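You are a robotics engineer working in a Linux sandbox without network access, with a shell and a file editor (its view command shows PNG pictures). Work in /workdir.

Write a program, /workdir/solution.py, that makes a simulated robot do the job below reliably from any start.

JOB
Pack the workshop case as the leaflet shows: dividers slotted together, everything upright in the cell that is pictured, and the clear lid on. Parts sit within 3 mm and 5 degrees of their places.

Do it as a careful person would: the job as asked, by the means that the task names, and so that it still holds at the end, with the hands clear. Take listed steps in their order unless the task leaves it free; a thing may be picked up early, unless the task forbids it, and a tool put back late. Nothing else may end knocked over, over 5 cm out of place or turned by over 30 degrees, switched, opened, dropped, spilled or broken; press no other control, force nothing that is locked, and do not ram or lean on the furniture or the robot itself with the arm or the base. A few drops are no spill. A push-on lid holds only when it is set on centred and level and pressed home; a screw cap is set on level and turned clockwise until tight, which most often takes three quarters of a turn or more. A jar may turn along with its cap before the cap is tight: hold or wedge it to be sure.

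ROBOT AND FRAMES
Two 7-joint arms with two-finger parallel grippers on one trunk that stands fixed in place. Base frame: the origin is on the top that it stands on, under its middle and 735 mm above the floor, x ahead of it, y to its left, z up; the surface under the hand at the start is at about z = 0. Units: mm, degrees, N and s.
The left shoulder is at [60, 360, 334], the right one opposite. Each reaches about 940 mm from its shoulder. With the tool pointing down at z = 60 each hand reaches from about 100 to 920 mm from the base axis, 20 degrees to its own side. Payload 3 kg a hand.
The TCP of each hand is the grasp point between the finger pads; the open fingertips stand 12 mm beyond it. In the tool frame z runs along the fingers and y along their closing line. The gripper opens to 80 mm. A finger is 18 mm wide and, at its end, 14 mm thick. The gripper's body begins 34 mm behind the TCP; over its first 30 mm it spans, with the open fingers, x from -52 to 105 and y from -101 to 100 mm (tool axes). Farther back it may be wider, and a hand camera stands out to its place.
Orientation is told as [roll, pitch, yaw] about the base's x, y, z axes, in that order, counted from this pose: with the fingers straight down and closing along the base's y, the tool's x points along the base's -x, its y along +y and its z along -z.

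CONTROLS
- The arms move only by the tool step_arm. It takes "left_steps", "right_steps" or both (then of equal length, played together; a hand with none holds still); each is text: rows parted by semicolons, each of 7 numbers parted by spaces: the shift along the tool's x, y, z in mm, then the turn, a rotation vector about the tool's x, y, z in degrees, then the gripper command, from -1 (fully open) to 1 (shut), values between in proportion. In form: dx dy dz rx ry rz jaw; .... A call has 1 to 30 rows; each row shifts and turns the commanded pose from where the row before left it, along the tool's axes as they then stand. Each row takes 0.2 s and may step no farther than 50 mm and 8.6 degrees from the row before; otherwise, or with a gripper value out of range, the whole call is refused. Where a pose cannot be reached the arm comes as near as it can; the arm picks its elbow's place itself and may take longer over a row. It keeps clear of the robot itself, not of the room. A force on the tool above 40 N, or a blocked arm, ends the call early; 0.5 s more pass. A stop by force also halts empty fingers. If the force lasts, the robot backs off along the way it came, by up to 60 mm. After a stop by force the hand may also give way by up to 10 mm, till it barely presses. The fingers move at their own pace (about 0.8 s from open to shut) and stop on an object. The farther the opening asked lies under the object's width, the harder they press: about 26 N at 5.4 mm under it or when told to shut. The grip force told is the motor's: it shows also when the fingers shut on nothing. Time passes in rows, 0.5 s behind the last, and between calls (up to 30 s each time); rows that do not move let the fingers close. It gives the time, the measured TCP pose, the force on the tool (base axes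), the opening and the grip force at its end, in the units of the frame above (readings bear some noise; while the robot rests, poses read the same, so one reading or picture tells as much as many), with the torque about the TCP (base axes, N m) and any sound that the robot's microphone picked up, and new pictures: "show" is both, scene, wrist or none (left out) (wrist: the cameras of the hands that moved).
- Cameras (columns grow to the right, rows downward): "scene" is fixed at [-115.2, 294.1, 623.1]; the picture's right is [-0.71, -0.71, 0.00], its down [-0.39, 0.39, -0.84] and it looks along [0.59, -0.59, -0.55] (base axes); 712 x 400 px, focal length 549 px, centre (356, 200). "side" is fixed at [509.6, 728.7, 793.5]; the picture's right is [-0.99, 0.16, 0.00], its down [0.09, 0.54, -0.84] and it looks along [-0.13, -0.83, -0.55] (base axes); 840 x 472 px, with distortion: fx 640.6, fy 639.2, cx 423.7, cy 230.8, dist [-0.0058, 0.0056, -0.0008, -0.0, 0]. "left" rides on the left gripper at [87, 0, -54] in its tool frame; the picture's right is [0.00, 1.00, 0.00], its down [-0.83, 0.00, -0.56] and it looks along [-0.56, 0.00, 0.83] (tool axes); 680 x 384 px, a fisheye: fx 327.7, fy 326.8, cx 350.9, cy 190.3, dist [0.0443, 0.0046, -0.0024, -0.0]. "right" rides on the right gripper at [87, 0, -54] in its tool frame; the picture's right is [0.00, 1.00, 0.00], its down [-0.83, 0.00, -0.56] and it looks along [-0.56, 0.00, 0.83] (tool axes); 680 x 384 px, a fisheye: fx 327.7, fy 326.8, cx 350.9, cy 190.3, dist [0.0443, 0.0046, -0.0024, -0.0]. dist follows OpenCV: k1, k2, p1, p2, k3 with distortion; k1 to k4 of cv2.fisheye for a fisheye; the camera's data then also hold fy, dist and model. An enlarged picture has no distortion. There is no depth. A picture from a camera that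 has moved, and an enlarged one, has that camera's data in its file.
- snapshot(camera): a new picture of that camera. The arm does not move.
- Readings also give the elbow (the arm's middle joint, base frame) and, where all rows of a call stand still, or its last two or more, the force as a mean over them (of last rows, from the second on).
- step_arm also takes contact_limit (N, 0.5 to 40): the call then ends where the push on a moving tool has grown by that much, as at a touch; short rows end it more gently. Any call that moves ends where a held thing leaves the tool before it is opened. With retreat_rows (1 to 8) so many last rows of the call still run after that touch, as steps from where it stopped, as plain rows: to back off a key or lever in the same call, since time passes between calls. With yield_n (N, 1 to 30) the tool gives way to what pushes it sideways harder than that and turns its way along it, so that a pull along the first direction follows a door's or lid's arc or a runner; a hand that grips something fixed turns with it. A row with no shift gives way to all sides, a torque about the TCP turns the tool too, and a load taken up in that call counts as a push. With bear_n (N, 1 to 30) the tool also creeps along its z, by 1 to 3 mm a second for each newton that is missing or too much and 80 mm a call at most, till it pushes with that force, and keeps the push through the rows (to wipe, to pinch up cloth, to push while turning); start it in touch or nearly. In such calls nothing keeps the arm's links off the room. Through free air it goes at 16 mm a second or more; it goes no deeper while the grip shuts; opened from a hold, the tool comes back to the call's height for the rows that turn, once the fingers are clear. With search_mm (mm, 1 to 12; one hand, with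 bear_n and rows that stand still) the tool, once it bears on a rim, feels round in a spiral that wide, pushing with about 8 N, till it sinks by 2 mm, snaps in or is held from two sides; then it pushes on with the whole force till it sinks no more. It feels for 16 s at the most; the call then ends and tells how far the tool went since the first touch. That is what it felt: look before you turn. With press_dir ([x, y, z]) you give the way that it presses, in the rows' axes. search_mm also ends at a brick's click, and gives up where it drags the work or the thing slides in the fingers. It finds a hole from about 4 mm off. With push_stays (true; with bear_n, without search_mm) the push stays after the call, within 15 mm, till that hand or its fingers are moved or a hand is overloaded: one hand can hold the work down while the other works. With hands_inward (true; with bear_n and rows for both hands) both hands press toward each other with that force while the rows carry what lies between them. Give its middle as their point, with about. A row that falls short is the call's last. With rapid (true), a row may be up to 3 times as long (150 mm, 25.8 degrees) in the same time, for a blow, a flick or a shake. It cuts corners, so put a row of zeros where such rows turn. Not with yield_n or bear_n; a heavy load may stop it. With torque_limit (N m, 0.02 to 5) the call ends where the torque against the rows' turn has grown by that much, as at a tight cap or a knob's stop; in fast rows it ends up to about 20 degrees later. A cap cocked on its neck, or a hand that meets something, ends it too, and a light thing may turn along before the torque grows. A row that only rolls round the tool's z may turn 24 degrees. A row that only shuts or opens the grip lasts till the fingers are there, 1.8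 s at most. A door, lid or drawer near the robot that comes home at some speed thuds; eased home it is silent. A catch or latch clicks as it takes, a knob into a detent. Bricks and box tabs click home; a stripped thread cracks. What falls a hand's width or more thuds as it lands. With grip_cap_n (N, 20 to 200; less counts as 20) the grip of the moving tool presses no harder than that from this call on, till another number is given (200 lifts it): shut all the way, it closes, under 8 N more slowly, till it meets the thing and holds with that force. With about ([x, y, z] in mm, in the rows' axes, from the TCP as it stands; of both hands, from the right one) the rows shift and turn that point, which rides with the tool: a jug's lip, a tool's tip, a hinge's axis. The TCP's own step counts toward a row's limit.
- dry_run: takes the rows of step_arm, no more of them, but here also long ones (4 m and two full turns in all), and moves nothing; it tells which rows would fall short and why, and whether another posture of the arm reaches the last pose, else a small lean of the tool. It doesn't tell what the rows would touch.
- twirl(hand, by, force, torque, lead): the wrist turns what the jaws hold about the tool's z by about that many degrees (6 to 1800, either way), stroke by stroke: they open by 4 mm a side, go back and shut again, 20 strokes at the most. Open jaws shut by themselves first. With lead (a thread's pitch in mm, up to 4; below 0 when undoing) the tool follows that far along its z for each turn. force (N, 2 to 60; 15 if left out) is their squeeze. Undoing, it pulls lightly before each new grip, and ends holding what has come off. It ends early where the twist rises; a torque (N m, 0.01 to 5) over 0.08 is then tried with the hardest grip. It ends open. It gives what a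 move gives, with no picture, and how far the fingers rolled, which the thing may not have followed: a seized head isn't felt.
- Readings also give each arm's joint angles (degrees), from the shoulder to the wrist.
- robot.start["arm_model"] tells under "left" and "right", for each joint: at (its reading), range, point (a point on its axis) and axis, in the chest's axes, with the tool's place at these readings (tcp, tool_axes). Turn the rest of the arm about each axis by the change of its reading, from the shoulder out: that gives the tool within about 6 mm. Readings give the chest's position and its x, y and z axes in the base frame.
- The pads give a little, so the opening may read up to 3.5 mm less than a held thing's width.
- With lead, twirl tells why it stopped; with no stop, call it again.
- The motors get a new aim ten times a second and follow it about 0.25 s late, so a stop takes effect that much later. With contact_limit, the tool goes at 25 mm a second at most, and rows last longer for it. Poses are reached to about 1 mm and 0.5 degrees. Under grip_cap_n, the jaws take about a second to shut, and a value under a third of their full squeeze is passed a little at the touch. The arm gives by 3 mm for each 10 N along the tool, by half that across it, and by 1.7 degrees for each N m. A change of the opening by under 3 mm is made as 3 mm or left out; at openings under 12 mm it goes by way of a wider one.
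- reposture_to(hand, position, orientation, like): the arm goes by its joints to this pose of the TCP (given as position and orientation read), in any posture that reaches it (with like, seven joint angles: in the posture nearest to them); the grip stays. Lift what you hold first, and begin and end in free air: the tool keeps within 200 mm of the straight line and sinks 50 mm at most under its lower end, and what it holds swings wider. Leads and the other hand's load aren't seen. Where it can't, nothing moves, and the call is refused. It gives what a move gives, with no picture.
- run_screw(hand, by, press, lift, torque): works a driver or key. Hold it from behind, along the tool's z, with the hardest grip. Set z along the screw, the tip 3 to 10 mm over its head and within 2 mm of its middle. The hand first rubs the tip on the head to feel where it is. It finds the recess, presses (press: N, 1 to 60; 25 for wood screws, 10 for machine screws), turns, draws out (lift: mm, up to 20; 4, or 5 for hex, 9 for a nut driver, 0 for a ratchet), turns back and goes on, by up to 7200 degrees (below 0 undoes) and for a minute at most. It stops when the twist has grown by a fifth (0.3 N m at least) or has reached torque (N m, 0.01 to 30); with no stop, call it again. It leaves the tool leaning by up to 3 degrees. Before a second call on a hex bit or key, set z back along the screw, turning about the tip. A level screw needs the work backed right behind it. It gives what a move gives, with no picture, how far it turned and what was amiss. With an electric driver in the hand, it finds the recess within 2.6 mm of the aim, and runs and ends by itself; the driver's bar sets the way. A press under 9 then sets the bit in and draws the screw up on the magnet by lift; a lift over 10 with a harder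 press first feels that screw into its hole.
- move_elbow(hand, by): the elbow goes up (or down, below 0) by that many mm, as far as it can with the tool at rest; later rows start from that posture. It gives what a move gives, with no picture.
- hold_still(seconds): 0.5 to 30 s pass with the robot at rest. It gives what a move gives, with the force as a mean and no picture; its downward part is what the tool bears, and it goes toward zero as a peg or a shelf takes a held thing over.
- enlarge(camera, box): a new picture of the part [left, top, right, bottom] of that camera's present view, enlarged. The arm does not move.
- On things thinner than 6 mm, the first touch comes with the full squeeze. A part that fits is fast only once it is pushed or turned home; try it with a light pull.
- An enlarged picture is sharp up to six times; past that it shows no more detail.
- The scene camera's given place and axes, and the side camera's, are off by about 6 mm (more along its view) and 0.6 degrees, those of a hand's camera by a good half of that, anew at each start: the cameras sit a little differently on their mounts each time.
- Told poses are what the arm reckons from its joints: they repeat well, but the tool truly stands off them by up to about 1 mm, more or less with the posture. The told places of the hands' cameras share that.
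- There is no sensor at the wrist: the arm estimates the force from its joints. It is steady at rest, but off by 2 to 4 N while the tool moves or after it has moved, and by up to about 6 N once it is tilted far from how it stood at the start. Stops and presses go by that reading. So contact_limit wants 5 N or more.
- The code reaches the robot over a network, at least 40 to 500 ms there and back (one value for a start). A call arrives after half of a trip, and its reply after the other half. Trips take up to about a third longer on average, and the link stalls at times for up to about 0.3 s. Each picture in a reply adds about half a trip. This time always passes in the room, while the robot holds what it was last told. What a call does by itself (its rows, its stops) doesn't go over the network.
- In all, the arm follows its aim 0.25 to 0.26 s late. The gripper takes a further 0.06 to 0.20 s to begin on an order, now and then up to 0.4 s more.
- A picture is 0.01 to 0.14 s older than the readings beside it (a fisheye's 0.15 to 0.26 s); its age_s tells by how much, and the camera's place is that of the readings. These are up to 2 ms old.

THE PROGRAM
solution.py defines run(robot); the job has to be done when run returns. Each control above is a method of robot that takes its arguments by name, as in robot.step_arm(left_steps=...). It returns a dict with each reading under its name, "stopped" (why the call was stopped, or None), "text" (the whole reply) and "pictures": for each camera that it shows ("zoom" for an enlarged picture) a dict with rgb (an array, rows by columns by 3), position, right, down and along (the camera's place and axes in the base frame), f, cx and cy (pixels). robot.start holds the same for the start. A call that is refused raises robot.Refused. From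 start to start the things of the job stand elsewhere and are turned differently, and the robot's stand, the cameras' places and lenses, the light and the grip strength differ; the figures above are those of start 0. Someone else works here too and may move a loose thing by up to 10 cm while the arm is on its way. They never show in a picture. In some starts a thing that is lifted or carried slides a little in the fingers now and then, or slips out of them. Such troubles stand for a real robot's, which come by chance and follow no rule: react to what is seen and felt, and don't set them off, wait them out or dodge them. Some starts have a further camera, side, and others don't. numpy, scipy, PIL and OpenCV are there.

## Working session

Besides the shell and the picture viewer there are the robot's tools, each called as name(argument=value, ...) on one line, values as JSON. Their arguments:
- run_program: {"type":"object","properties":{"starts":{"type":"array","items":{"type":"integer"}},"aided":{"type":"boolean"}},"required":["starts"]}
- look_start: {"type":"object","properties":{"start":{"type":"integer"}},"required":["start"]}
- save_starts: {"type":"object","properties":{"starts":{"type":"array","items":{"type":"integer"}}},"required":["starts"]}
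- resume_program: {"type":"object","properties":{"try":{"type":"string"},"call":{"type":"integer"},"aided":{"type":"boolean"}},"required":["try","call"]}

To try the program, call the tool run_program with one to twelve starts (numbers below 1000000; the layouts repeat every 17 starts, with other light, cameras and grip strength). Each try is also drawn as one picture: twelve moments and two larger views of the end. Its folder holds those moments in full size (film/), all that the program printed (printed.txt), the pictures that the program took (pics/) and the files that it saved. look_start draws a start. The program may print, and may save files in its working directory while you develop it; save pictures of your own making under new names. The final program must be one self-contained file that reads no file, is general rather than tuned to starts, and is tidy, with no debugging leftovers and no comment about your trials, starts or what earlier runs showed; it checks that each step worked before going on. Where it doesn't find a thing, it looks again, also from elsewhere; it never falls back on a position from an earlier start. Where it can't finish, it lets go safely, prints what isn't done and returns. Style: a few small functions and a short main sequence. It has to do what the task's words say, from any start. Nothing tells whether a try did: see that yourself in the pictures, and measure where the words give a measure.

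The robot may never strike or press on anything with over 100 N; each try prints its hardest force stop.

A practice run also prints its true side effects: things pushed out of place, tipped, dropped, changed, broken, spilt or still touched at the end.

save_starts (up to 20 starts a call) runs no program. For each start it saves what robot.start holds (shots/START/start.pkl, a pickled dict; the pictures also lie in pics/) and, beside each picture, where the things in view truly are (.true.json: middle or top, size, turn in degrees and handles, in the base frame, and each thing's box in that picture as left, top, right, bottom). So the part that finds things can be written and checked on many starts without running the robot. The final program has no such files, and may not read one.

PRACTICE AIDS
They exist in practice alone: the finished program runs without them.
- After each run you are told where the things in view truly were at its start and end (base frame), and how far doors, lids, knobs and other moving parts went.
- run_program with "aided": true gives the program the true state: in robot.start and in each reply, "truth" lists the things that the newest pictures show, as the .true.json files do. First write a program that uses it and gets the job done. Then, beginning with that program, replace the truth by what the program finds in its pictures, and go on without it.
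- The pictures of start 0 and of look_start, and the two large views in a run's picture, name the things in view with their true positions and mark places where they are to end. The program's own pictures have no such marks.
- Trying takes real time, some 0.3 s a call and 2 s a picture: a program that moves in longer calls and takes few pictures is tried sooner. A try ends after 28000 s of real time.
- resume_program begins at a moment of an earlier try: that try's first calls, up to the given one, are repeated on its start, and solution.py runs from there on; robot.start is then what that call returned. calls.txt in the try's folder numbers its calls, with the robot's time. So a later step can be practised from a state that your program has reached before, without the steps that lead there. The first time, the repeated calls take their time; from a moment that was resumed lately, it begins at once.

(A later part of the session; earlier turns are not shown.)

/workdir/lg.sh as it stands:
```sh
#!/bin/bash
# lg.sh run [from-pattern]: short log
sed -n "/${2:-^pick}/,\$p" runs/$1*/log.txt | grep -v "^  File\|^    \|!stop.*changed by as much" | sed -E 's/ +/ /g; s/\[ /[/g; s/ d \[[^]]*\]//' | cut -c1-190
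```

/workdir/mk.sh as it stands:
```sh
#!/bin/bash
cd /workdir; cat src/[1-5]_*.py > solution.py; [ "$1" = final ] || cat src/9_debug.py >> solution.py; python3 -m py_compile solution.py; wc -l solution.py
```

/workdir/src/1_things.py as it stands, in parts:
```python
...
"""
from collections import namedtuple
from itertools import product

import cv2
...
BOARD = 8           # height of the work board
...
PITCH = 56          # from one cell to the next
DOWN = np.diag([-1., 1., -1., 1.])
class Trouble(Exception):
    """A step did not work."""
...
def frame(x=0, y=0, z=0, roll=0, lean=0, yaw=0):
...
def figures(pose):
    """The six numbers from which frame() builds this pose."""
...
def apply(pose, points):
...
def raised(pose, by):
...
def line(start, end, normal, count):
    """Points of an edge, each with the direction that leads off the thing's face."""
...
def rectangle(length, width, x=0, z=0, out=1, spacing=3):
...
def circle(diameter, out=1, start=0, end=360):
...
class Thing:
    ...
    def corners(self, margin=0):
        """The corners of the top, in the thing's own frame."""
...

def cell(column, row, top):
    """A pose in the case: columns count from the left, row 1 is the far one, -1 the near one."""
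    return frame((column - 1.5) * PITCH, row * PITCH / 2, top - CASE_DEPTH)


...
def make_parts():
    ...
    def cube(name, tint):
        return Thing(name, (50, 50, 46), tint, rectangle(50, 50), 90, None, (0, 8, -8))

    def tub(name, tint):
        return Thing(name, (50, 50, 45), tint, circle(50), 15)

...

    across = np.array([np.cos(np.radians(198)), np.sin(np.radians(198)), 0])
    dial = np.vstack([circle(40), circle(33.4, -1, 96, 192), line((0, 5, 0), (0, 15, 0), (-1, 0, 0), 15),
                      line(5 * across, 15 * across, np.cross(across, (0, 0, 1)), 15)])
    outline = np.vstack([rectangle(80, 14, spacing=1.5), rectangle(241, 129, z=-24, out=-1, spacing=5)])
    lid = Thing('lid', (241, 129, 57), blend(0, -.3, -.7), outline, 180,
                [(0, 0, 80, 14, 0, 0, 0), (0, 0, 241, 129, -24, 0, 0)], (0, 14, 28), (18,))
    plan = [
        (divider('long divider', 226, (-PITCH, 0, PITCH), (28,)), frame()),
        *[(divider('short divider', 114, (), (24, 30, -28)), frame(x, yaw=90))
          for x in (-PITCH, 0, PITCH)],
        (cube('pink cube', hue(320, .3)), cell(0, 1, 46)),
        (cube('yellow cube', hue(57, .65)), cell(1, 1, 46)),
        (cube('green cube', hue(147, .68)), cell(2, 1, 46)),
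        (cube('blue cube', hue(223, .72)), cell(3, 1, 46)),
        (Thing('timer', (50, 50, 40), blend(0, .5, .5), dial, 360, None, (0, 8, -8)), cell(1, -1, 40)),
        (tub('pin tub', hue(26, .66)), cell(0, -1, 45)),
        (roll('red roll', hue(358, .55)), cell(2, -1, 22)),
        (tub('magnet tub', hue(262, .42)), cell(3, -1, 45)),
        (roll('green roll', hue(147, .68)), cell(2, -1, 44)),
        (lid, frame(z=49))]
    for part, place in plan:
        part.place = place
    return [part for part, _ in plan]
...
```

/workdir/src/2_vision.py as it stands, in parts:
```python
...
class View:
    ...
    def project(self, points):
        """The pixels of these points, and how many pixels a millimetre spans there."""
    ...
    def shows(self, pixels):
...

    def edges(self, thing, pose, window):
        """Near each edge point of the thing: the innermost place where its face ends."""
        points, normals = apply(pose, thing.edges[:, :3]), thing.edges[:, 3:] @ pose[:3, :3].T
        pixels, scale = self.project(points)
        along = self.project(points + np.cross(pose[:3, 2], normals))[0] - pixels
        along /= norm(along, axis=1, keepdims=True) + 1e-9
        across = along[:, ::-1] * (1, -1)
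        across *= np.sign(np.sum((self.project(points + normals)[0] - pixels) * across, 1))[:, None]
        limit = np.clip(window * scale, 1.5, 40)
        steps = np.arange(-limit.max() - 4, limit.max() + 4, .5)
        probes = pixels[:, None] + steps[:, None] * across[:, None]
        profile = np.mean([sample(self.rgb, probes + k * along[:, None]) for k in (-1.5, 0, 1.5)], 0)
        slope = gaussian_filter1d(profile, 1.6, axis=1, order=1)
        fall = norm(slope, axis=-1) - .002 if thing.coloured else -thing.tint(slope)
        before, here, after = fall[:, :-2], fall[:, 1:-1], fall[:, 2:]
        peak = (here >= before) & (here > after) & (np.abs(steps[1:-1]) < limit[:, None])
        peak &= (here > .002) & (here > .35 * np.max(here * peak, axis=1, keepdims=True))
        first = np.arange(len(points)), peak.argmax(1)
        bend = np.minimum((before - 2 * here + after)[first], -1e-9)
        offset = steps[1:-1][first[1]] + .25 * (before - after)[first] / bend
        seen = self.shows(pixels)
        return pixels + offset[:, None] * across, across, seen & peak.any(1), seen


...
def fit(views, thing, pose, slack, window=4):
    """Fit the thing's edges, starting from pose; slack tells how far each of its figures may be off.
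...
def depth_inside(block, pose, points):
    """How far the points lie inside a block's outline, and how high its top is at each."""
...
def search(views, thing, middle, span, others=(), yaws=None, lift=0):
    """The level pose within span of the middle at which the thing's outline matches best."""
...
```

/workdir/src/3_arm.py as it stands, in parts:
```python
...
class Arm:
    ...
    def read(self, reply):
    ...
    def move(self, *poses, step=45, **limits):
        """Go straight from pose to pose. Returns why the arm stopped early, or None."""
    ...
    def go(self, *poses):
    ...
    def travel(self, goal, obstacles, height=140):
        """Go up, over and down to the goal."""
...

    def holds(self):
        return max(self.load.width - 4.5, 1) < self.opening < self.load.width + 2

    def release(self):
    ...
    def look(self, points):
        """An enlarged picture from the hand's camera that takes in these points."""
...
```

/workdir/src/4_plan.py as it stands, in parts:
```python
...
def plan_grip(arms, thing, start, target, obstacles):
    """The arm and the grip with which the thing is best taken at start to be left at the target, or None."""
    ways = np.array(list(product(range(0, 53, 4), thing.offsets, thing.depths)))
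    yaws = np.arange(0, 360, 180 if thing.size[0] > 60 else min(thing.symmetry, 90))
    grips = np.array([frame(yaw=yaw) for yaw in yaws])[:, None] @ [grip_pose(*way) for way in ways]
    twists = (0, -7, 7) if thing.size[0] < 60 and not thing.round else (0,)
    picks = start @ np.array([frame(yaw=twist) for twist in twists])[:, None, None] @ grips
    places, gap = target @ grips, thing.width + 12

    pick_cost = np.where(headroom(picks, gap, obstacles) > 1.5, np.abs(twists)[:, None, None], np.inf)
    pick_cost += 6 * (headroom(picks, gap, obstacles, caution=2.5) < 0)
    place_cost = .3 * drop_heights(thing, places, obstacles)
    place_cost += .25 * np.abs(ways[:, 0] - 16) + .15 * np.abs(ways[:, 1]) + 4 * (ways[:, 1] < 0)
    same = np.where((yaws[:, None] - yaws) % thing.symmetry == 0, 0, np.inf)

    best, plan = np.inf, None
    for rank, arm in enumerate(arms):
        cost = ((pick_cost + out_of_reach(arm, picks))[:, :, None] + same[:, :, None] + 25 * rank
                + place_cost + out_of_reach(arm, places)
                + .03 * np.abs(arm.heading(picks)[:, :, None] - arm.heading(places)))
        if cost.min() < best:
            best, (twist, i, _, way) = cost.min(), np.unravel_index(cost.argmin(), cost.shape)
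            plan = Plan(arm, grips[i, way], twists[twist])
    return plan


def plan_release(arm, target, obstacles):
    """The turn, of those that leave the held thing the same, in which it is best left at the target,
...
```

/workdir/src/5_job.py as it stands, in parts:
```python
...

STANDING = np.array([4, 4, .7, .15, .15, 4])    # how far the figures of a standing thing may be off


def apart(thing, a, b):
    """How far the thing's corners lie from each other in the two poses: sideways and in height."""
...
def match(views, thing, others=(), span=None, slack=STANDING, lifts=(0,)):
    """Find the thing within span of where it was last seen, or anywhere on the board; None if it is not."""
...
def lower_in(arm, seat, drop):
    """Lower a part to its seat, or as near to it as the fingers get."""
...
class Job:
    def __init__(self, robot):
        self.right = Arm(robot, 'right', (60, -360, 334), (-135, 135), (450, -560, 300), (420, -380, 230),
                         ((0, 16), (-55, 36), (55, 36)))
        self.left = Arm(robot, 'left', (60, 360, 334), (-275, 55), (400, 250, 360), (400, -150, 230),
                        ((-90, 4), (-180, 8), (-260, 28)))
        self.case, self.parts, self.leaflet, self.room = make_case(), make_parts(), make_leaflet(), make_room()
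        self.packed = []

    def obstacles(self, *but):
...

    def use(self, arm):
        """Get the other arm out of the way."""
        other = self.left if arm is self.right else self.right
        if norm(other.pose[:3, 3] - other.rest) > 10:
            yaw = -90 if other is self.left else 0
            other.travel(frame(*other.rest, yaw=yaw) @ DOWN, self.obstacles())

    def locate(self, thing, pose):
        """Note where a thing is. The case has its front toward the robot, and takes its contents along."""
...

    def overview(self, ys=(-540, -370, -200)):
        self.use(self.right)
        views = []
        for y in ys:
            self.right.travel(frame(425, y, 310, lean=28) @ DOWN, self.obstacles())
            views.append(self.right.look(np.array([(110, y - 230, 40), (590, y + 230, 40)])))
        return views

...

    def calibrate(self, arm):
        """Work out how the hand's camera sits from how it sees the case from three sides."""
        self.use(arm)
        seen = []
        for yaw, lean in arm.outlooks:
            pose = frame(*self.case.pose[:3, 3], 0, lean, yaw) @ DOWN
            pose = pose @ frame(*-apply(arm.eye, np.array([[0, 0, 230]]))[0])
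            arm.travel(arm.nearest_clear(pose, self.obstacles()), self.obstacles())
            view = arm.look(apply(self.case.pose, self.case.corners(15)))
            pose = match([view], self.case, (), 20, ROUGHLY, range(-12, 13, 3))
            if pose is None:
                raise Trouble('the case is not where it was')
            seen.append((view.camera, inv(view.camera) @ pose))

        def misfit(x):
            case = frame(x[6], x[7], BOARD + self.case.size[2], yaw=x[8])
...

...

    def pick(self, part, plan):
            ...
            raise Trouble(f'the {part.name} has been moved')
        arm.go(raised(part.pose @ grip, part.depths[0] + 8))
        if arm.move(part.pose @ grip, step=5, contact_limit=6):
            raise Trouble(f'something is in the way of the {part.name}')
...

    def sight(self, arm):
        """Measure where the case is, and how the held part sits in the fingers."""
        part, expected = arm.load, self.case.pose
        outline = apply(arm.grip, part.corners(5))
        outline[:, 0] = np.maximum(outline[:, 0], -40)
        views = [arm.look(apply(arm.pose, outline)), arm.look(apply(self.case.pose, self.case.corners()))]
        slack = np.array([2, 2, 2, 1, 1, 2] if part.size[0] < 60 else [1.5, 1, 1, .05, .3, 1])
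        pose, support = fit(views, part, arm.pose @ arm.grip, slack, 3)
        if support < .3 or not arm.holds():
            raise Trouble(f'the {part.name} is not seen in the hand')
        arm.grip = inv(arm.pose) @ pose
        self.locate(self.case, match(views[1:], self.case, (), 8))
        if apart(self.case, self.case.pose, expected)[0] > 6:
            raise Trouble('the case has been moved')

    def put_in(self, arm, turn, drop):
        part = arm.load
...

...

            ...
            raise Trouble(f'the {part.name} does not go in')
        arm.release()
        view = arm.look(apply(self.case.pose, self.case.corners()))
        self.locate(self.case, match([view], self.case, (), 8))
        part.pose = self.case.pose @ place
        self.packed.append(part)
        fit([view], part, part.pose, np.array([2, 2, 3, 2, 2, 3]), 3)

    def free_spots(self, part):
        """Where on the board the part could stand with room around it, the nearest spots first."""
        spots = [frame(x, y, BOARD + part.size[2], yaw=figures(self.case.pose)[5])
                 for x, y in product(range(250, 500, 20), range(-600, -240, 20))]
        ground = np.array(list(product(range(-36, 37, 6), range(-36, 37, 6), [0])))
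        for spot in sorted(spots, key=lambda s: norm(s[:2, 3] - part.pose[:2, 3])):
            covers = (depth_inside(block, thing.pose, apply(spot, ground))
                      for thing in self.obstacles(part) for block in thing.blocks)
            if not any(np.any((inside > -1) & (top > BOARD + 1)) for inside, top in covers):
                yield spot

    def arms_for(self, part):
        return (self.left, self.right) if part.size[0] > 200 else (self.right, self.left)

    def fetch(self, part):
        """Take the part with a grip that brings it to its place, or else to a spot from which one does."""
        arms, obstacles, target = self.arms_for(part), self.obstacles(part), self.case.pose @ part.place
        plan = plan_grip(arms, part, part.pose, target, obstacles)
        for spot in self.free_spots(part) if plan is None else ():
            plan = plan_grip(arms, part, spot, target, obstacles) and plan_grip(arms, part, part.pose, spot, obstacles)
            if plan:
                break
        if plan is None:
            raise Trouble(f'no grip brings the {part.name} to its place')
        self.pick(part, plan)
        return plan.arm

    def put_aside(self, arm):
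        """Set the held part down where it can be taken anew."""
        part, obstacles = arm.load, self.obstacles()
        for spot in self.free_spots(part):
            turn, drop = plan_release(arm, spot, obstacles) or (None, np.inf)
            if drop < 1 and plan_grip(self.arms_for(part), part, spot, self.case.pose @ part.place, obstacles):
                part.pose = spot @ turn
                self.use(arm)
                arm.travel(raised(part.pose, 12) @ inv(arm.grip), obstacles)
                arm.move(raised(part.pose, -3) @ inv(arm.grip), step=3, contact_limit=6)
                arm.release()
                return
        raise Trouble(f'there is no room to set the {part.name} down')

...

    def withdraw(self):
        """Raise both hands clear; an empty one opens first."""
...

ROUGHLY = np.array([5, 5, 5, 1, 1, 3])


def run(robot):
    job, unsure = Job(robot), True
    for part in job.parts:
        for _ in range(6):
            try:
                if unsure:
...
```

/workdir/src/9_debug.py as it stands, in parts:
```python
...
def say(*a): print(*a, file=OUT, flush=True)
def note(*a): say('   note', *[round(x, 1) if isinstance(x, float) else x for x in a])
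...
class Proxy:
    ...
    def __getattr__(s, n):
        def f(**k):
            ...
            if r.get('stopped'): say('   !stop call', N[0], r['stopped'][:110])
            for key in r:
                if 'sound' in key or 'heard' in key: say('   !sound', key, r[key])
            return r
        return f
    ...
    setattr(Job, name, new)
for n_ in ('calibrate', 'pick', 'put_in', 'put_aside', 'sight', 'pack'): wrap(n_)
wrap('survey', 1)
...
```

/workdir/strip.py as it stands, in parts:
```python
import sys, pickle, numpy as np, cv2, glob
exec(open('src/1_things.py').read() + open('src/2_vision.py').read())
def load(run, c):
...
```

View /workdir/runs/017_start6/film.png

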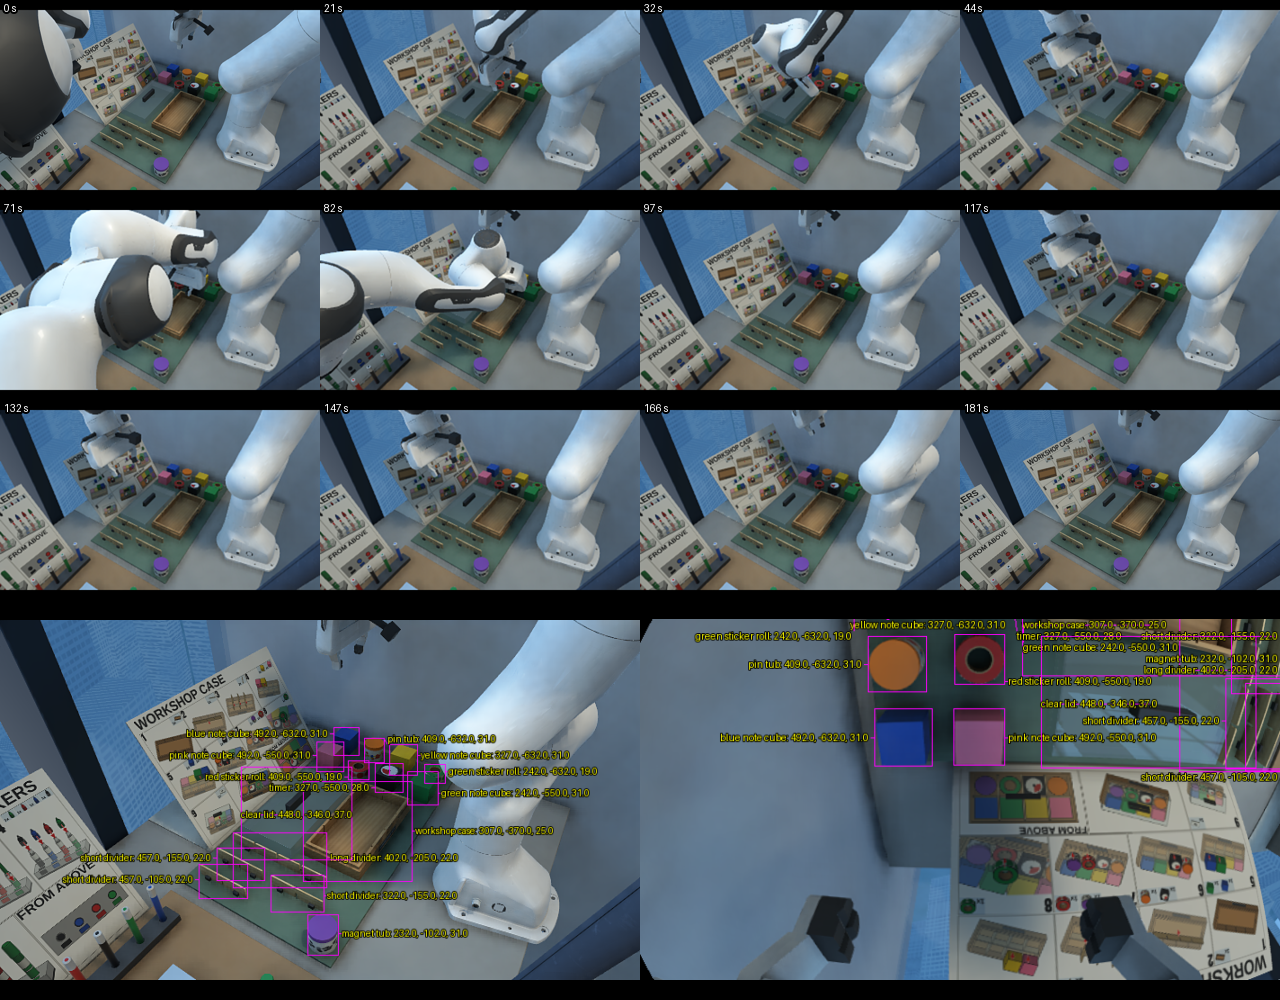

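```bash
cd /workdir && python3 - <<'EOF'
import re
s=open('src/1_things.py').read()
s=s.replace("from collections import namedtuple\n","from collections import namedtuple\nfrom copy import copy\n")
s=s.replace("rectangle(50, 50), 90, None, (0, 8, -8))","rectangle(49.4, 49.4), 90, None, (0, 8, -8), (12, 8))")
s=s.replace("tint, circle(50), 15)","tint, circle(50), 15, depths=(12, 8))")
s=s.replace("dial, 360, None, (0, 8, -8))","dial, 360, None, (0, 8, -8), (12, 8))")
s=s.replace("(-PITCH, 0, PITCH), (28,))","(-PITCH, 0, PITCH), (28, -28))")
s=s.replace('''

def cell(column''','''
    def box(self, pose):
        """The space that the thing fills at this pose: the pose of its middle and its size."""
        return pose @ frame(z=-self.size[2] / 2), self.size


def cell(column''')
open('src/1_things.py','w').write(s)

s=open('src/2_vision.py').read()
s=s.replace('''    def edges(self, thing''','''    def part_seen(self, thing, boxes):
        """The thing with only those of its edges that are in the picture and behind none of the boxes."""
        points = apply(thing.pose, thing.edges[:, :3])
        seen = self.shows(self.project(points)[0])
        for pose, size in boxes:
            eye, ends = apply(inv(pose), self.camera[None, :3, 3]), apply(inv(pose), points)
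            crossings = (np.outer((-.5, .5), size)[:, None] - eye) / (ends - eye)
            seen &= crossings.min(0).max(1) > np.minimum(crossings.max(0).min(1), 1)
        part = copy(thing)
        part.edges = thing.edges[seen] if seen.mean() > .15 else thing.edges
        return part

    def edges(self, thing''')
open('src/2_vision.py','w').write(s)

s=open('src/3_arm.py').read()
s=s.replace('''    def holds(self):''','''    def boxes(self):
        """What blocks the view of the hand's camera: its body, its fingers and what they hold."""
        boxes = [(self.pose @ frame(z=-64), (42, 202, 60))]
        boxes += [(self.pose @ frame(0, side * (self.opening / 2 + 10), -11), (20, 22, 48)) for side in (-1, 1)]
        return boxes + ([self.load.box(self.pose @ self.grip)] if self.load else [])

    def holds(self):''')
open('src/3_arm.py','w').write(s)

s=open('src/4_plan.py').read()
s=s.replace("    same = np.where(","    place_cost += 2 * (thing.depths[0] - ways[:, 2])\n    same = np.where(")
open('src/4_plan.py','w').write(s)

s=open('src/5_job.py').read()
s=s.replace("ROUGHLY = np.array([5, 5, 5, 1, 1, 3])\n\n\n","").replace("STANDING = np.array([4, 4, .7, .15, .15, 4])    # how far the figures of a standing thing may be off\n",
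"STANDING = np.array([4, 4, .4, .15, .15, 4])    # how far the figures of a standing thing may be off\nROUGHLY = np.array([5, 5, 5, 1, 1, 3])          # the same, seen by a camera that is not yet calibrated\n")
s=s.replace("        self.packed = []\n","        self.packed, self.area, self.surveys = [], None, 0\n")
s=s.replace('''    def use(self, arm):''','''    def loose(self):
        return [part for part in self.parts if part not in (*self.packed, self.left.load, self.right.load)]

    def use(self, arm):''')
a=s.index("    def overview("); b=s.index("    def calibrate(")
s=s[:a]+'''    def overview(self, ys):
        """Pictures of the board from above, each time from a slightly different place."""
        self.use(self.right)
        x, shift = ((425, 0), (455, 35), (405, -35))[self.surveys % 3]
        views = []
        for y in np.add(ys, shift):
            self.right.travel(frame(x, y, 310, lean=28) @ DOWN, self.obstacles())
            views.append(self.right.look(np.array([(110, y - 230, 40), (590, y + 230, 40)])))
        return views

    def survey(self):
        """Look the whole board over and note where everything is."""
        self.surveys += 1
        if not self.right.calibrated:
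            self.locate(self.case, match(self.overview([-370]), self.case, lifts=(-6, 0, 6), slack=ROUGHLY))
            self.calibrate(self.right)
        views = self.overview([-540, -370, -200])
        if self.leaflet.pose is None:
            self.leaflet.pose = search(views, self.leaflet, (550, -370), 80, (), np.arange(-15, 15, .5))[0]
        found, lost = [], [self.case, *self.loose()]
        for span in (8, None):
            for thing in list(lost):
                pose = None if span and thing.pose is None else match(views, thing, found, span)
                if pose is not None:
                    self.locate(thing, pose)
                    found.append(thing)
                    lost.remove(thing)
        note('lost', *[t.name for t in lost])
        for thing in lost:
            if thing is self.case or thing.pose is None:
                raise Trouble(f'the {thing.name} is not to be seen')
        if self.area is None:
            self.area = np.vstack([apply(thing.pose, thing.corners()) for thing in found])[:, :2]

    def find_case(self, arm):
        """Measure the case from close by, past the hand and the parts that stand in it."""
        view, expected = arm.look(apply(self.case.pose, self.case.corners())), self.case.pose
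        boxes = arm.boxes() + [part.box(part.pose) for part in self.packed if part.width == 50]
        self.locate(self.case, match([view], view.part_seen(self.case, boxes), (), 8))
        return view, apart(self.case, self.case.pose, expected)[0]

'''+s[b:]
s=s.replace('''        arm.go(raised(part.pose @ grip, part.depths[0] + 8))
        if arm.move(part.pose @ grip, step=5, contact_limit=6):''','''        arm.go(raised(part.pose @ grip, 45))
        if arm.move(part.pose @ grip, step=5, contact_limit=6):''')
a=s.index("    def sight("); b=s.index("    def put_in(")
s=s[:a]+'''    def sight(self, arm):
        """Measure where the case is, and how the held part sits in the fingers."""
        part = arm.load
        outline = apply(arm.grip, part.corners(5))
        outline[:, 0] = np.maximum(outline[:, 0], -40)
        slack = np.array([2, 2, 2, 1, 1, 2] if part.size[0] < 60 else [1.5, 1, 1, .05, .3, 1])
        pose, support = fit([arm.look(apply(arm.pose, outline))], part, arm.pose @ arm.grip, slack, 3)
        if support < .3 or not arm.holds():
            raise Trouble(f'the {part.name} is not seen in the hand')
        arm.grip = inv(arm.pose) @ pose
        if self.find_case(arm)[1] > 6:
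            raise Trouble('the case has been moved')

'''+s[b:]
s=s.replace('''        arm.release()
        view = arm.look(apply(self.case.pose, self.case.corners()))
        self.locate(self.case, match([view], self.case, (), 8))
        part.pose = self.case.pose @ place
        self.packed.append(part)
        fit([view], part, part.pose, np.array([2, 2, 3, 2, 2, 3]), 3)
''','''        if part.name == 'lid':
            for limit in (10, 10, 10):
                arm.move(raised(arm.pose, -6), step=1, contact_limit=limit)
                note('press', figures(inv(seat) @ arm.pose @ arm.grip), arm.robot.hold_still(seconds=.5)[arm.side + '_wrist_force'])
        arm.release()
        part.pose = self.case.pose @ place
        self.packed.append(part)
        if len(self.packed) == 4:
            self.case.edges = np.vstack([self.case.edges, *(
                np.c_[apply(p.place, p.edges[:, :3]), p.edges[:, 3:] @ p.place[:3, :3].T][p.edges[:, 4] != 0]
                for p in self.packed)])
        view, _ = self.find_case(arm)
        fit([view], part, part.pose, np.array([2, 2, 3, 2, 2, 3]), 3)
''')
a=s.index("    def free_spots("); b=s.index("    def withdraw(")
s=s[:a]+'''    def free_spots(self, part):
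        """Where on the board the part could stand with room around it, the nearest spots first."""
        yaw, margin = figures(self.case.pose)[5], 11 if part.size[0] < 60 else 3
        half = np.abs(apply(frame(yaw=yaw), part.corners())[:, :2]).max(0)
        spots = product(*(np.arange(low, high, 12) for low, high in
                          zip(self.area.min(0) + half, self.area.max(0) - half)))
        ground = np.array(list(product(*(np.linspace(-h, h, int(h)) for h in half + margin), [0])))
        for spot in sorted(spots, key=lambda s: norm(s - part.pose[:2, 3])):
            covers = (depth_inside(block, thing.pose, ground + (*spot, 0))
                      for thing in self.obstacles(part) for block in thing.blocks)
            if not any(np.any((inside > -1) & (top > BOARD + 1)) for inside, top in covers):
                yield frame(*spot, BOARD + part.size[2], yaw=yaw)

    def plan(self, part, target=None, moved=None, to=None):
        """A grip that brings the part to the target, or else to its place, if one thing were moved or gone."""
        obstacles, start = self.obstacles(part, moved), part.pose
        if moved is part:
            start = to
        elif to is not None:
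            obstacles.append(copy(moved))
            obstacles[-1].pose = to
        arms = (self.left, self.right) if part.size[0] > 200 else (self.right, self.left)
        return plan_grip(arms, part, start, self.case.pose @ part.place if target is None else target, obstacles)

    def make_way(self, part):
        """Shift the part to where it can be gripped better, or a thing that keeps the hand from it."""
        movable = [thing for thing in self.loose() if thing.width > 5]
        movable.sort(key=lambda thing: norm(thing.pose[:2, 3] - part.pose[:2, 3]))
        for target, thing in product((None, part.pose), movable):
            helps = target is None if thing is part else self.plan(part, target, thing)
            for spot in self.free_spots(thing) if helps and self.plan(thing, thing.pose) else ():
                plan = self.plan(part, target, thing, spot) and self.plan(thing, spot)
                if plan:
                    self.pick(thing, plan)
                    self.set_down(plan.arm, [spot])
                    return
        raise Trouble(f'no grip brings the {part.name} to its place')

    def set_down(self, arm, spots=()):
        """Set the held part down on the board, at one of these spots or else at the nearest free one."""
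        part = arm.load
        for spot in chain(spots, self.free_spots(part)):
            turn, drop = plan_release(arm, spot, self.obstacles()) or (None, np.inf)
            if drop < 1:
                self.use(arm)
                arm.travel(raised(spot @ turn, 52) @ inv(arm.grip), self.obstacles())
                if lower_in(arm, spot @ turn, 0):
                    part.pose = spot @ turn
                    arm.release()
                    return
                break
        raise Trouble(f'there is no room to set the {part.name} down')

    def pack(self, part):
        """One try at bringing the part to its place, or at least nearer to it."""
        arm = next((arm for arm in (self.left, self.right) if arm.load), None)
        if arm is None:
            plan = self.plan(part)
            if plan is None:
                return self.make_way(part)
            self.pick(part, plan)
            arm = plan.arm
        way = arm.load is part and plan_release(arm, self.case.pose @ part.place, self.obstacles())
        if way:
            self.put_in(arm, *way)
        else:
            self.set_down(arm)

'''+s[b:]
s=s.replace("        for _ in range(6):\n            try:","        for _ in range(8):\n            try:")
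open('src/5_job.py','w').write(s)
s=open('src/1_things.py').read().replace("from itertools import product","from itertools import chain, product"); open('src/1_things.py','w').write(s)
s=open('src/9_debug.py').read().replace("'put_aside'","'set_down', 'make_way'")
s=s.replace("""            for key in r:
                if 'sound' in key or 'heard' in key: say('   !sound', key, r[key])
""","""            for line in r.get('text', '').split('\\n'):
                if any(w in line for w in ('sound', 'heard', 'microphone', 'click', 'thud')): say('   !sound call', N[0], line[:150])
""")
open('src/9_debug.py','w').write(s)
EOF
./mk.sh; cat t3.py | head -40
```

```text
938 solution.py
import time,sys,pickle
exec(''.join(open(f'src/{n}.py').read() for n in('1_things','2_vision','3_arm','4_plan')))
from d1 import views,truth
np.set_printoptions(precision=1,suppress=True,linewidth=200)
class Rb: pass
def setup(s):
    rb=Rb();rb.start=pickle.load(open(f'shots/{s}/start.pkl','rb'))
    arms=[Arm(rb,'right',(60,-360,334),(-135,135),None,(420,-380,230)),Arm(rb,'left',(60,360,334),(-275,55),None,(400,-150,230))]
    V=[View(v,np.eye(4)) for v in views(s)];done=[]
    case=make_case();parts=make_parts()
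    B={0:(307,-370,0),1:(250,-363,1),2:(287,-369,1.3),3:(298,-374,1.6),4:(263,-375,1.9),5:(290,-375,.9)}[s if s<6 else 0]
    N=[(307,-370,-90),(402,-205,0),(457,-105,0),(457,-155,0),(322,-155,0),(492,-550,0),(327,-632,0),(242,-550,0),(492,-632,0),(327,-550,-90),(409,-632,0),(409,-550,0),(232,-102,0),(242,-632,0),(467,-370,-90)]
    for th,n in zip([case]+parts,N): th.pose=frame(B[0],B[1],yaw=B[2])@frame(n[0]-307,n[1]+370,8+th.size[2],yaw=n[2])
    lf=make_leaflet();lf.pose,sc=search(V[:3],lf,(540,-370),(70,70),[],np.arange(-12,12.1,.5))
    print('START',s,'leaflet',figures(lf.pose),round(sc,2))
    return arms,case,parts,lf
if __name__=='__main__':
  for s in map(int,sys.argv[1:]):
    arms,case,parts,lf=setup(s);room=make_room();out=[]
    for p in parts:
        t0=time.time()
        r=plan_move(arms,p,p.pose,case.pose@p.place,[room,lf,case]+[q for q in parts if q is not p])
        if r is None: out.append(p.name+' NONE');p.pose=case.pose@p.place;continue
        arm,g,end,drop=r;a=p.pose@g;b=end@g
        out.append('%s %s ψ%.0f→%.0f θ%.0f o%.0f d%.0f'%(p.name[:7],arm.side[0],arm.heading(a),arm.heading(b),figures(a@DOWN)[4],g[:2,3]@-g[:2,0]/norm(g[:2,0]),drop))
        p.pose=end
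    print('  ','; '.join(out),'%.1fs'%(time.time()-t0))
```

run_program(starts=[7], aided=true)

```text
start 7: the program ran to its end; ended at 730 s after 509 calls; force stops 0; side effects: case lid is still touched; picture: runs/018_start7/film.png
truly, at the start (base frame, mm): workshop case middle [307.0, -370.0, 25.0], turned -90.0 degrees; long divider middle [402.0, -205.0, 22.0], turned 0.0 degrees; short divider middle [457.0, -155.0, 22.0], turned 0.0 degrees; short divider middle [457.0, -105.0, 22.0], turned 0.0 degrees; short divider middle [322.0, -155.0, 22.0], turned 0.0 degrees; pink note cube middle [492.0, -550.0, 31.0], turned -90.0 degrees; yellow note cube middle [327.0, -632.0, 31.0], turned -90.0 degrees; green note cube middle [242.0, -550.0, 31.0], turned -90.0 degrees; blue note cube middle [492.0, -632.0, 31.0], turned -90.0 degrees; pin tub middle [409.0, -632.0, 31.0], turned -90.0 degrees; timer middle [327.0, -550.0, 28.0], turned -90.0 degrees; magnet tub middle [232.0, -102.0, 31.0], turned -90.0 degrees; red sticker roll middle [409.0, -550.0, 19.0], turned -90.0 degrees; green sticker roll middle [242.0, -632.0, 19.0], turned -90.0 degrees; clear lid middle [467.0, -370.0, 37.0], turned -90.0 degrees; blue ink cartridge middle [487.0, 15.0, 60.0], turned -90.0 degrees
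truly, at the end (base frame, mm): workshop case middle [304.0, -370.0, 25.0], turned -90.0 degrees; long divider middle [304.0, -370.0, 28.0], turned -90.0 degrees; short divider middle [305.0, -370.0, 28.0], turned 0.0 degrees; short divider middle [305.0, -426.0, 28.0], turned 0.0 degrees; short divider middle [305.0, -314.0, 28.0], turned 0.0 degrees; pink note cube middle [334.0, -287.0, 37.0], turned -91.0 degrees; yellow note cube middle [333.0, -341.0, 37.0], turned -90.0 degrees; green note cube middle [333.0, -398.0, 37.0], turned -90.0 degrees; blue note cube middle [332.0, -454.0, 37.0], turned -1.0 degrees; pin tub middle [274.0, -287.0, 37.0], turned -122.0 degrees; timer middle [277.0, -342.0, 34.0], turned -90.0 degrees; magnet tub middle [274.0, -453.0, 37.0], turned -107.0 degrees; red sticker roll middle [276.0, -398.0, 25.0], turned -91.0 degrees; green sticker roll middle [277.0, -397.0, 47.0], turned -119.0 degrees; clear lid middle [401.0, 255.0, 333.0], turned 90.0 degrees; red barrel middle [487.0, 265.0, 55.0], turned -90.0 degrees
the lid is not to be seen
something is in the way of the lid
the case is not where it was looked for
the case is not where it was looked for
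the case is not to be seen
the case is not to be seen
the case is not to be seen
the case is not to be seen
the case is not to be seen
```

```bash
cd /workdir && ./lg.sh 018 "^put_in.*blue" | sed 's/ tilt 0//; s/ fit//' | awk '/^put_in/{n=0} {n++} !(n==2||n==3)' | cut -c1-150 | head -90
```

```text
put_in [call 258 t 388] right blue cube gap 49.6 yaw -0 drop 13.6
 266 blue cube [331.69 -454.4 96.47 -0.31 0.41 89.5 ] sup 0.70 score 0.00 TRUE [331.0, -454.0] top 97.0 yaw -1.0 tilt 1
 268 case [304.92 -370.12 42.29 0.06 -0.24 -90.5 ] sup 0.97 score 0.78 TRUE [304.0, -370.0] top 42.0 yaw -90.0
 note left [0.14 0.16 13.73 0.06 -0.13 -0.01] 13.6
 275 case [304.83 -370.1 42.5 0. -0.15 -90.43] sup 0.95 score 0.73 TRUE [304.0, -370.0] top 42.0 yaw -90.0
 275 blue cube [332.02 -454.46 61.18 0.34 0.13 88.94] sup 1.00 score 0.00 TRUE [332.0, -454.0] top 60.0 yaw -1.0
pick [call 275 t 406] timer right yaw 0 lean 24 off [0. 0.] twist 0
 278 timer [326.92 -550.35 48.56 0.07 -0.02 -89.92] sup 1.00 score 0.92 TRUE [327.0, -550.0] top 48.0 yaw -90.0
put_in [call 283 t 418] right timer gap 49.6 yaw -0 drop 0.6
 291 timer [276.79 -341.66 89.65 -0.13 -0.13 -90.31] sup 0.98 score 0.00 TRUE [277.0, -341.0] top 90.0 yaw -90.0 tilt 1
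 293 case [304.36 -370.37 41.85 0.03 -0.2 -90.47] sup 0.90 score 0.71 TRUE [304.0, -370.0] top 42.0 yaw -90.0
 note left [0.58 0.52 0.81 0.15 -0.2 0.08] 0.6
 300 case [304.38 -370.09 41.75 0.1 -0.18 -90.47] sup 0.89 score 0.71 TRUE [304.0, -370.0] top 42.0 yaw -90.0
 300 timer [276.83 -342.18 54.3 0.32 -0.14 -90.42] sup 1.00 score 0.00 TRUE [277.0, -342.0] top 54.0 yaw -90.0
pick [call 300 t 435] pin tub right yaw 60 lean 36 off [0. 0.] twist 0
 303 pin tub [408.39 -632.14 52.93 -0. -0.01 2.71] sup 1.00 score 0.88 TRUE [409.0, -632.0] top 53.0 yaw -90.0
put_in [call 308 t 447] right pin tub gap 48.0 yaw 29 drop 8.6
 316 pin tub [276.9 -285.1 94.18 -0.06 -0.47 -30.47] sup 0.70 score 0.00 TRUE [277.0, -285.0] top 96.0 yaw -123.0 tilt 1
 318 case [304.18 -370.06 42.02 0.07 -0.15 -90.48] sup 0.95 score 0.71 TRUE [304.0, -370.0] top 42.0 yaw -90.0
 note left [-0.04 -0.28 8.6 0.1 0.17 -0.06] 8.6
 325 case [304.08 -370.13 41.82 0.1 -0.19 -90.46] sup 0.91 score 0.67 TRUE [304.0, -370.0] top 42.0 yaw -90.0
 325 pin tub [274.4 -286.82 56.96 -0.11 -0.58 -30.46] sup 0.95 score 0.00 TRUE [274.0, -287.0] top 59.0 yaw -122.0
pick [call 325 t 464] red roll right yaw -30 lean 24 off [0. 0.] twist 0
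 328 red roll [409. -550.3 29.95 0. -0. 0. ] sup 0.92 score 0.89 TRUE [409.0, -550.0] top 30.0 yaw -90.0
put_in [call 333 t 476] right red roll gap 48.6 yaw -30 drop 27.6
 341 red roll [276.27 -398.81 71.94 -0.19 -0.51 -0.5 ] sup 0.59 score 0.00 TRUE [276.0, -398.0] top 73.0 yaw -91.0
 343 case [304.4 -370.74 42.16 0.08 0. -90.51] sup 0.91 score 0.69 TRUE [304.0, -370.0] top 42.0 yaw -90.0
 note left [0.2 0.12 27.62 0.13 -0.04 -0.03] 27.6
 350 case [304.49 -370.33 41.6 0.13 -0.08 -90.45] sup 0.97 score 0.71 TRUE [304.0, -370.0] top 42.0 yaw -90.0
 350 red roll [276.59 -398.54 34.39 0.18 0.27 -0.45] sup 1.00 score 0.00 TRUE [276.0, -398.0] top 36.0 yaw -91.0
pick [call 350 t 491] magnet tub right yaw -5 lean 20 off [0. 0.] twist 0
 353 magnet tub [232.33 -101.99 52.82 0.01 0.01 16.22] sup 0.68 score 0.93 TRUE [232.0, -102.0] top 53.0 yaw -90.0
put_in [call 358 t 503] right magnet tub gap 48.2 yaw -15 drop 0.0
 366 magnet tub [276.87 -454.13 95.26 -0.23 -0.09 -0.32] sup 0.72 score 0.00 TRUE [275.0, -453.0] top 98.0 yaw -107.0 tilt 2
 368 case [304.68 -370.36 42.07 0.09 -0.03 -90.44] sup 0.94 score 0.73 TRUE [304.0, -370.0] top 42.0 yaw -90.0
 note left [-0.07 -0.32 -2.21 -0.18 0.1 -0.39] 0.0
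 375 case [304.56 -370.2 42.02 0.08 -0.05 -90.46] sup 0.86 score 0.70 TRUE [304.0, -370.0] top 42.0 yaw -90.0
 375 magnet tub [274.65 -453.85 57.2 0.09 0.31 -0.46] sup 0.88 score 0.00 TRUE [274.0, -453.0] top 59.0 yaw -107.0
pick [call 375 t 522] green roll right yaw 60 lean 36 off [0. 0.] twist 0
 378 green roll [241.63 -632.13 29.96 -0. -0.01 -1.19] sup 0.93 score 0.88 TRUE [242.0, -632.0] top 30.0 yaw -90.0
put_in [call 383 t 535] right green roll gap 48.4 yaw 30 drop 5.6
 391 green roll [275.77 -398.04 71.45 -0.01 -0.12 -30.17] sup 0.69 score 0.00 TRUE [276.0, -398.0] top 72.0 yaw -119.0 tilt 1
 393 case [304.01 -370.23 41.92 0.02 -0.11 -90.49] sup 0.95 score 0.62 TRUE [304.0, -370.0] top 42.0 yaw -90.0
 note left [0.28 0.52 5.39 0.07 -0.05 -0.18] 5.6
 400 case [304.02 -370.37 42.21 0.02 -0.33 -90.44] sup 0.89 score 0.55 TRUE [304.0, -370.0] top 42.0 yaw -90.0
 400 green roll [276.92 -397.72 57.68 -0.46 0.16 -30.45] sup 0.98 score 0.00 TRUE [277.0, -397.0] top 58.0 yaw -119.0
pick [call 400 t 550] lid left yaw -270 lean 24 off [0. 0.] twist 0
 404 lid [467.51 -370.96 64.29 -0.01 -0.11 89.89] sup 0.87 score 0.67 TRUE [467.0, -370.0] top 65.0 yaw -90.0
 TROUBLE call 406 something is in the way of the lid
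survey [call 408 t 567]
 note lost
pick [call 418 t 584] lid left yaw -270 lean 20 off [14. 0.] twist 0
 422 lid [467.55 -370.63 64.02 0.03 0.06 89.86] sup 0.87 score 0.66 TRUE [467.0, -370.0] top 65.0 yaw -90.0
put_in [call 427 t 603] left lid gap 14.0 yaw -271 drop 0.0
 TROUBLE call 432 the case is not where it was looked for
survey [call 434 t 609]
 note lost
put_in [call 444 t 626] left lid gap 14.0 yaw -270 drop 0.0
 TROUBLE call 450 the case is not where it was looked for
survey [call 452 t 643]
 note lost case
 TROUBLE call 462 the case is not to be seen
survey [call 464 t 664]
 note lost case
 TROUBLE call 473 the case is not to be seen
survey [call 475 t 680]
 note lost case
 TROUBLE call 484 the case is not to be seen
survey [call 486 t 695]
 note lost case
 TROUBLE call 495 the case is not to be seen
survey [call 497 t 711]
 note lost case
 TROUBLE call 506 the case is not to be seen
END t 730.0 calls 509 real 763
```

View /workdir/runs/018_start7/film.png

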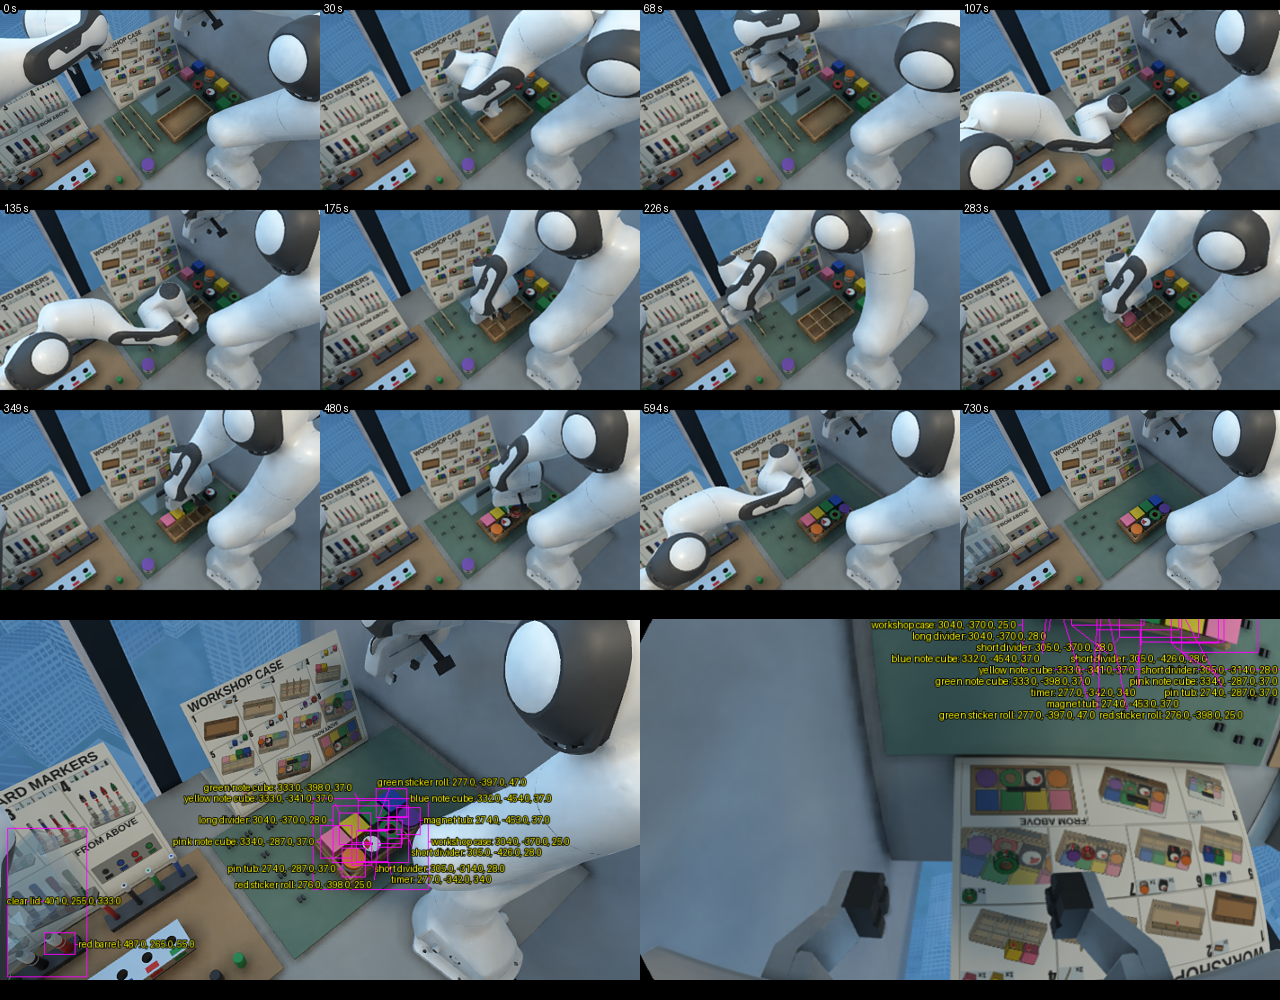

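```bash
cd /workdir && grep -n "stop call 406" runs/018*/log.txt; grep "lid\|lost" runs/018*/log.txt | head -3 | cut -c1-150; python3 - <<'EOF'
import pickle,numpy as np
for r in pickle.load(open('/workdir/runs/018_start7/log.pkl','rb')):
    if r['name']=='lid' or (r['name']=='case' and r['call']>400): print(r['call'],r['name'],r['pose'][:3,3].round(1),'%.2f %.2f'%(r['support'],r['score']))
EOF
python3 ov.py 018 v/a.png 303 325 375 404 430 432
```

```text
167:   !stop call 406 stopped in row 10 (left hand): the force on the tool changed by as much as was asked; the commanded pose now l
   note lost lid
   TROUBLE call 24 the lid is not to be seen
   note lost
21 lid [ 464.2 -370.6   64.8] 0.33 0.51
32 lid [ 466.2 -370.3   64.6] 0.52 0.48
404 lid [ 467.5 -371.    64.3] 0.87 0.67
415 case [ 304.3 -370.4   42.3] 0.43 0.38
415 lid [ 466.8 -370.5   63.9] 0.65 0.51
422 lid [ 467.5 -370.6   64. ] 0.87 0.66
430 lid [ 303.9 -370.7  130. ] 0.82 0.00
432 case [ 304.2 -370.6   43.3] 0.38 0.15
441 case [ 304.2 -370.    42.5] 0.46 0.35
441 case [ 304.2 -370.    42.5] 0.46 0.35
448 lid [ 304.  -370.   130.2] 0.82 0.00
450 case [ 304.2 -370.4   43.4] 0.41 0.11
459 case [ 305.5 -370.4   42.8] 0.33 0.30
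459 case [ 305.4 -370.4   42.8] 0.33 0.30
470 case [ 304.3 -370.1   42.5] 0.40 0.37
470 case [ 304.3 -370.1   42.5] 0.40 0.36
481 case [ 304.3 -370.    42.4] 0.44 0.33
481 case [ 304.3 -370.    42.4] 0.44 0.33
492 case [ 305.8 -370.3   42.9] 0.35 0.32
492 case [ 305.8 -370.3   42.9] 0.35 0.32
503 case [ 304.1 -370.5   42.3] 0.39 0.36
503 case [ 304.1 -370.5   42.3] 0.39 0.35
```

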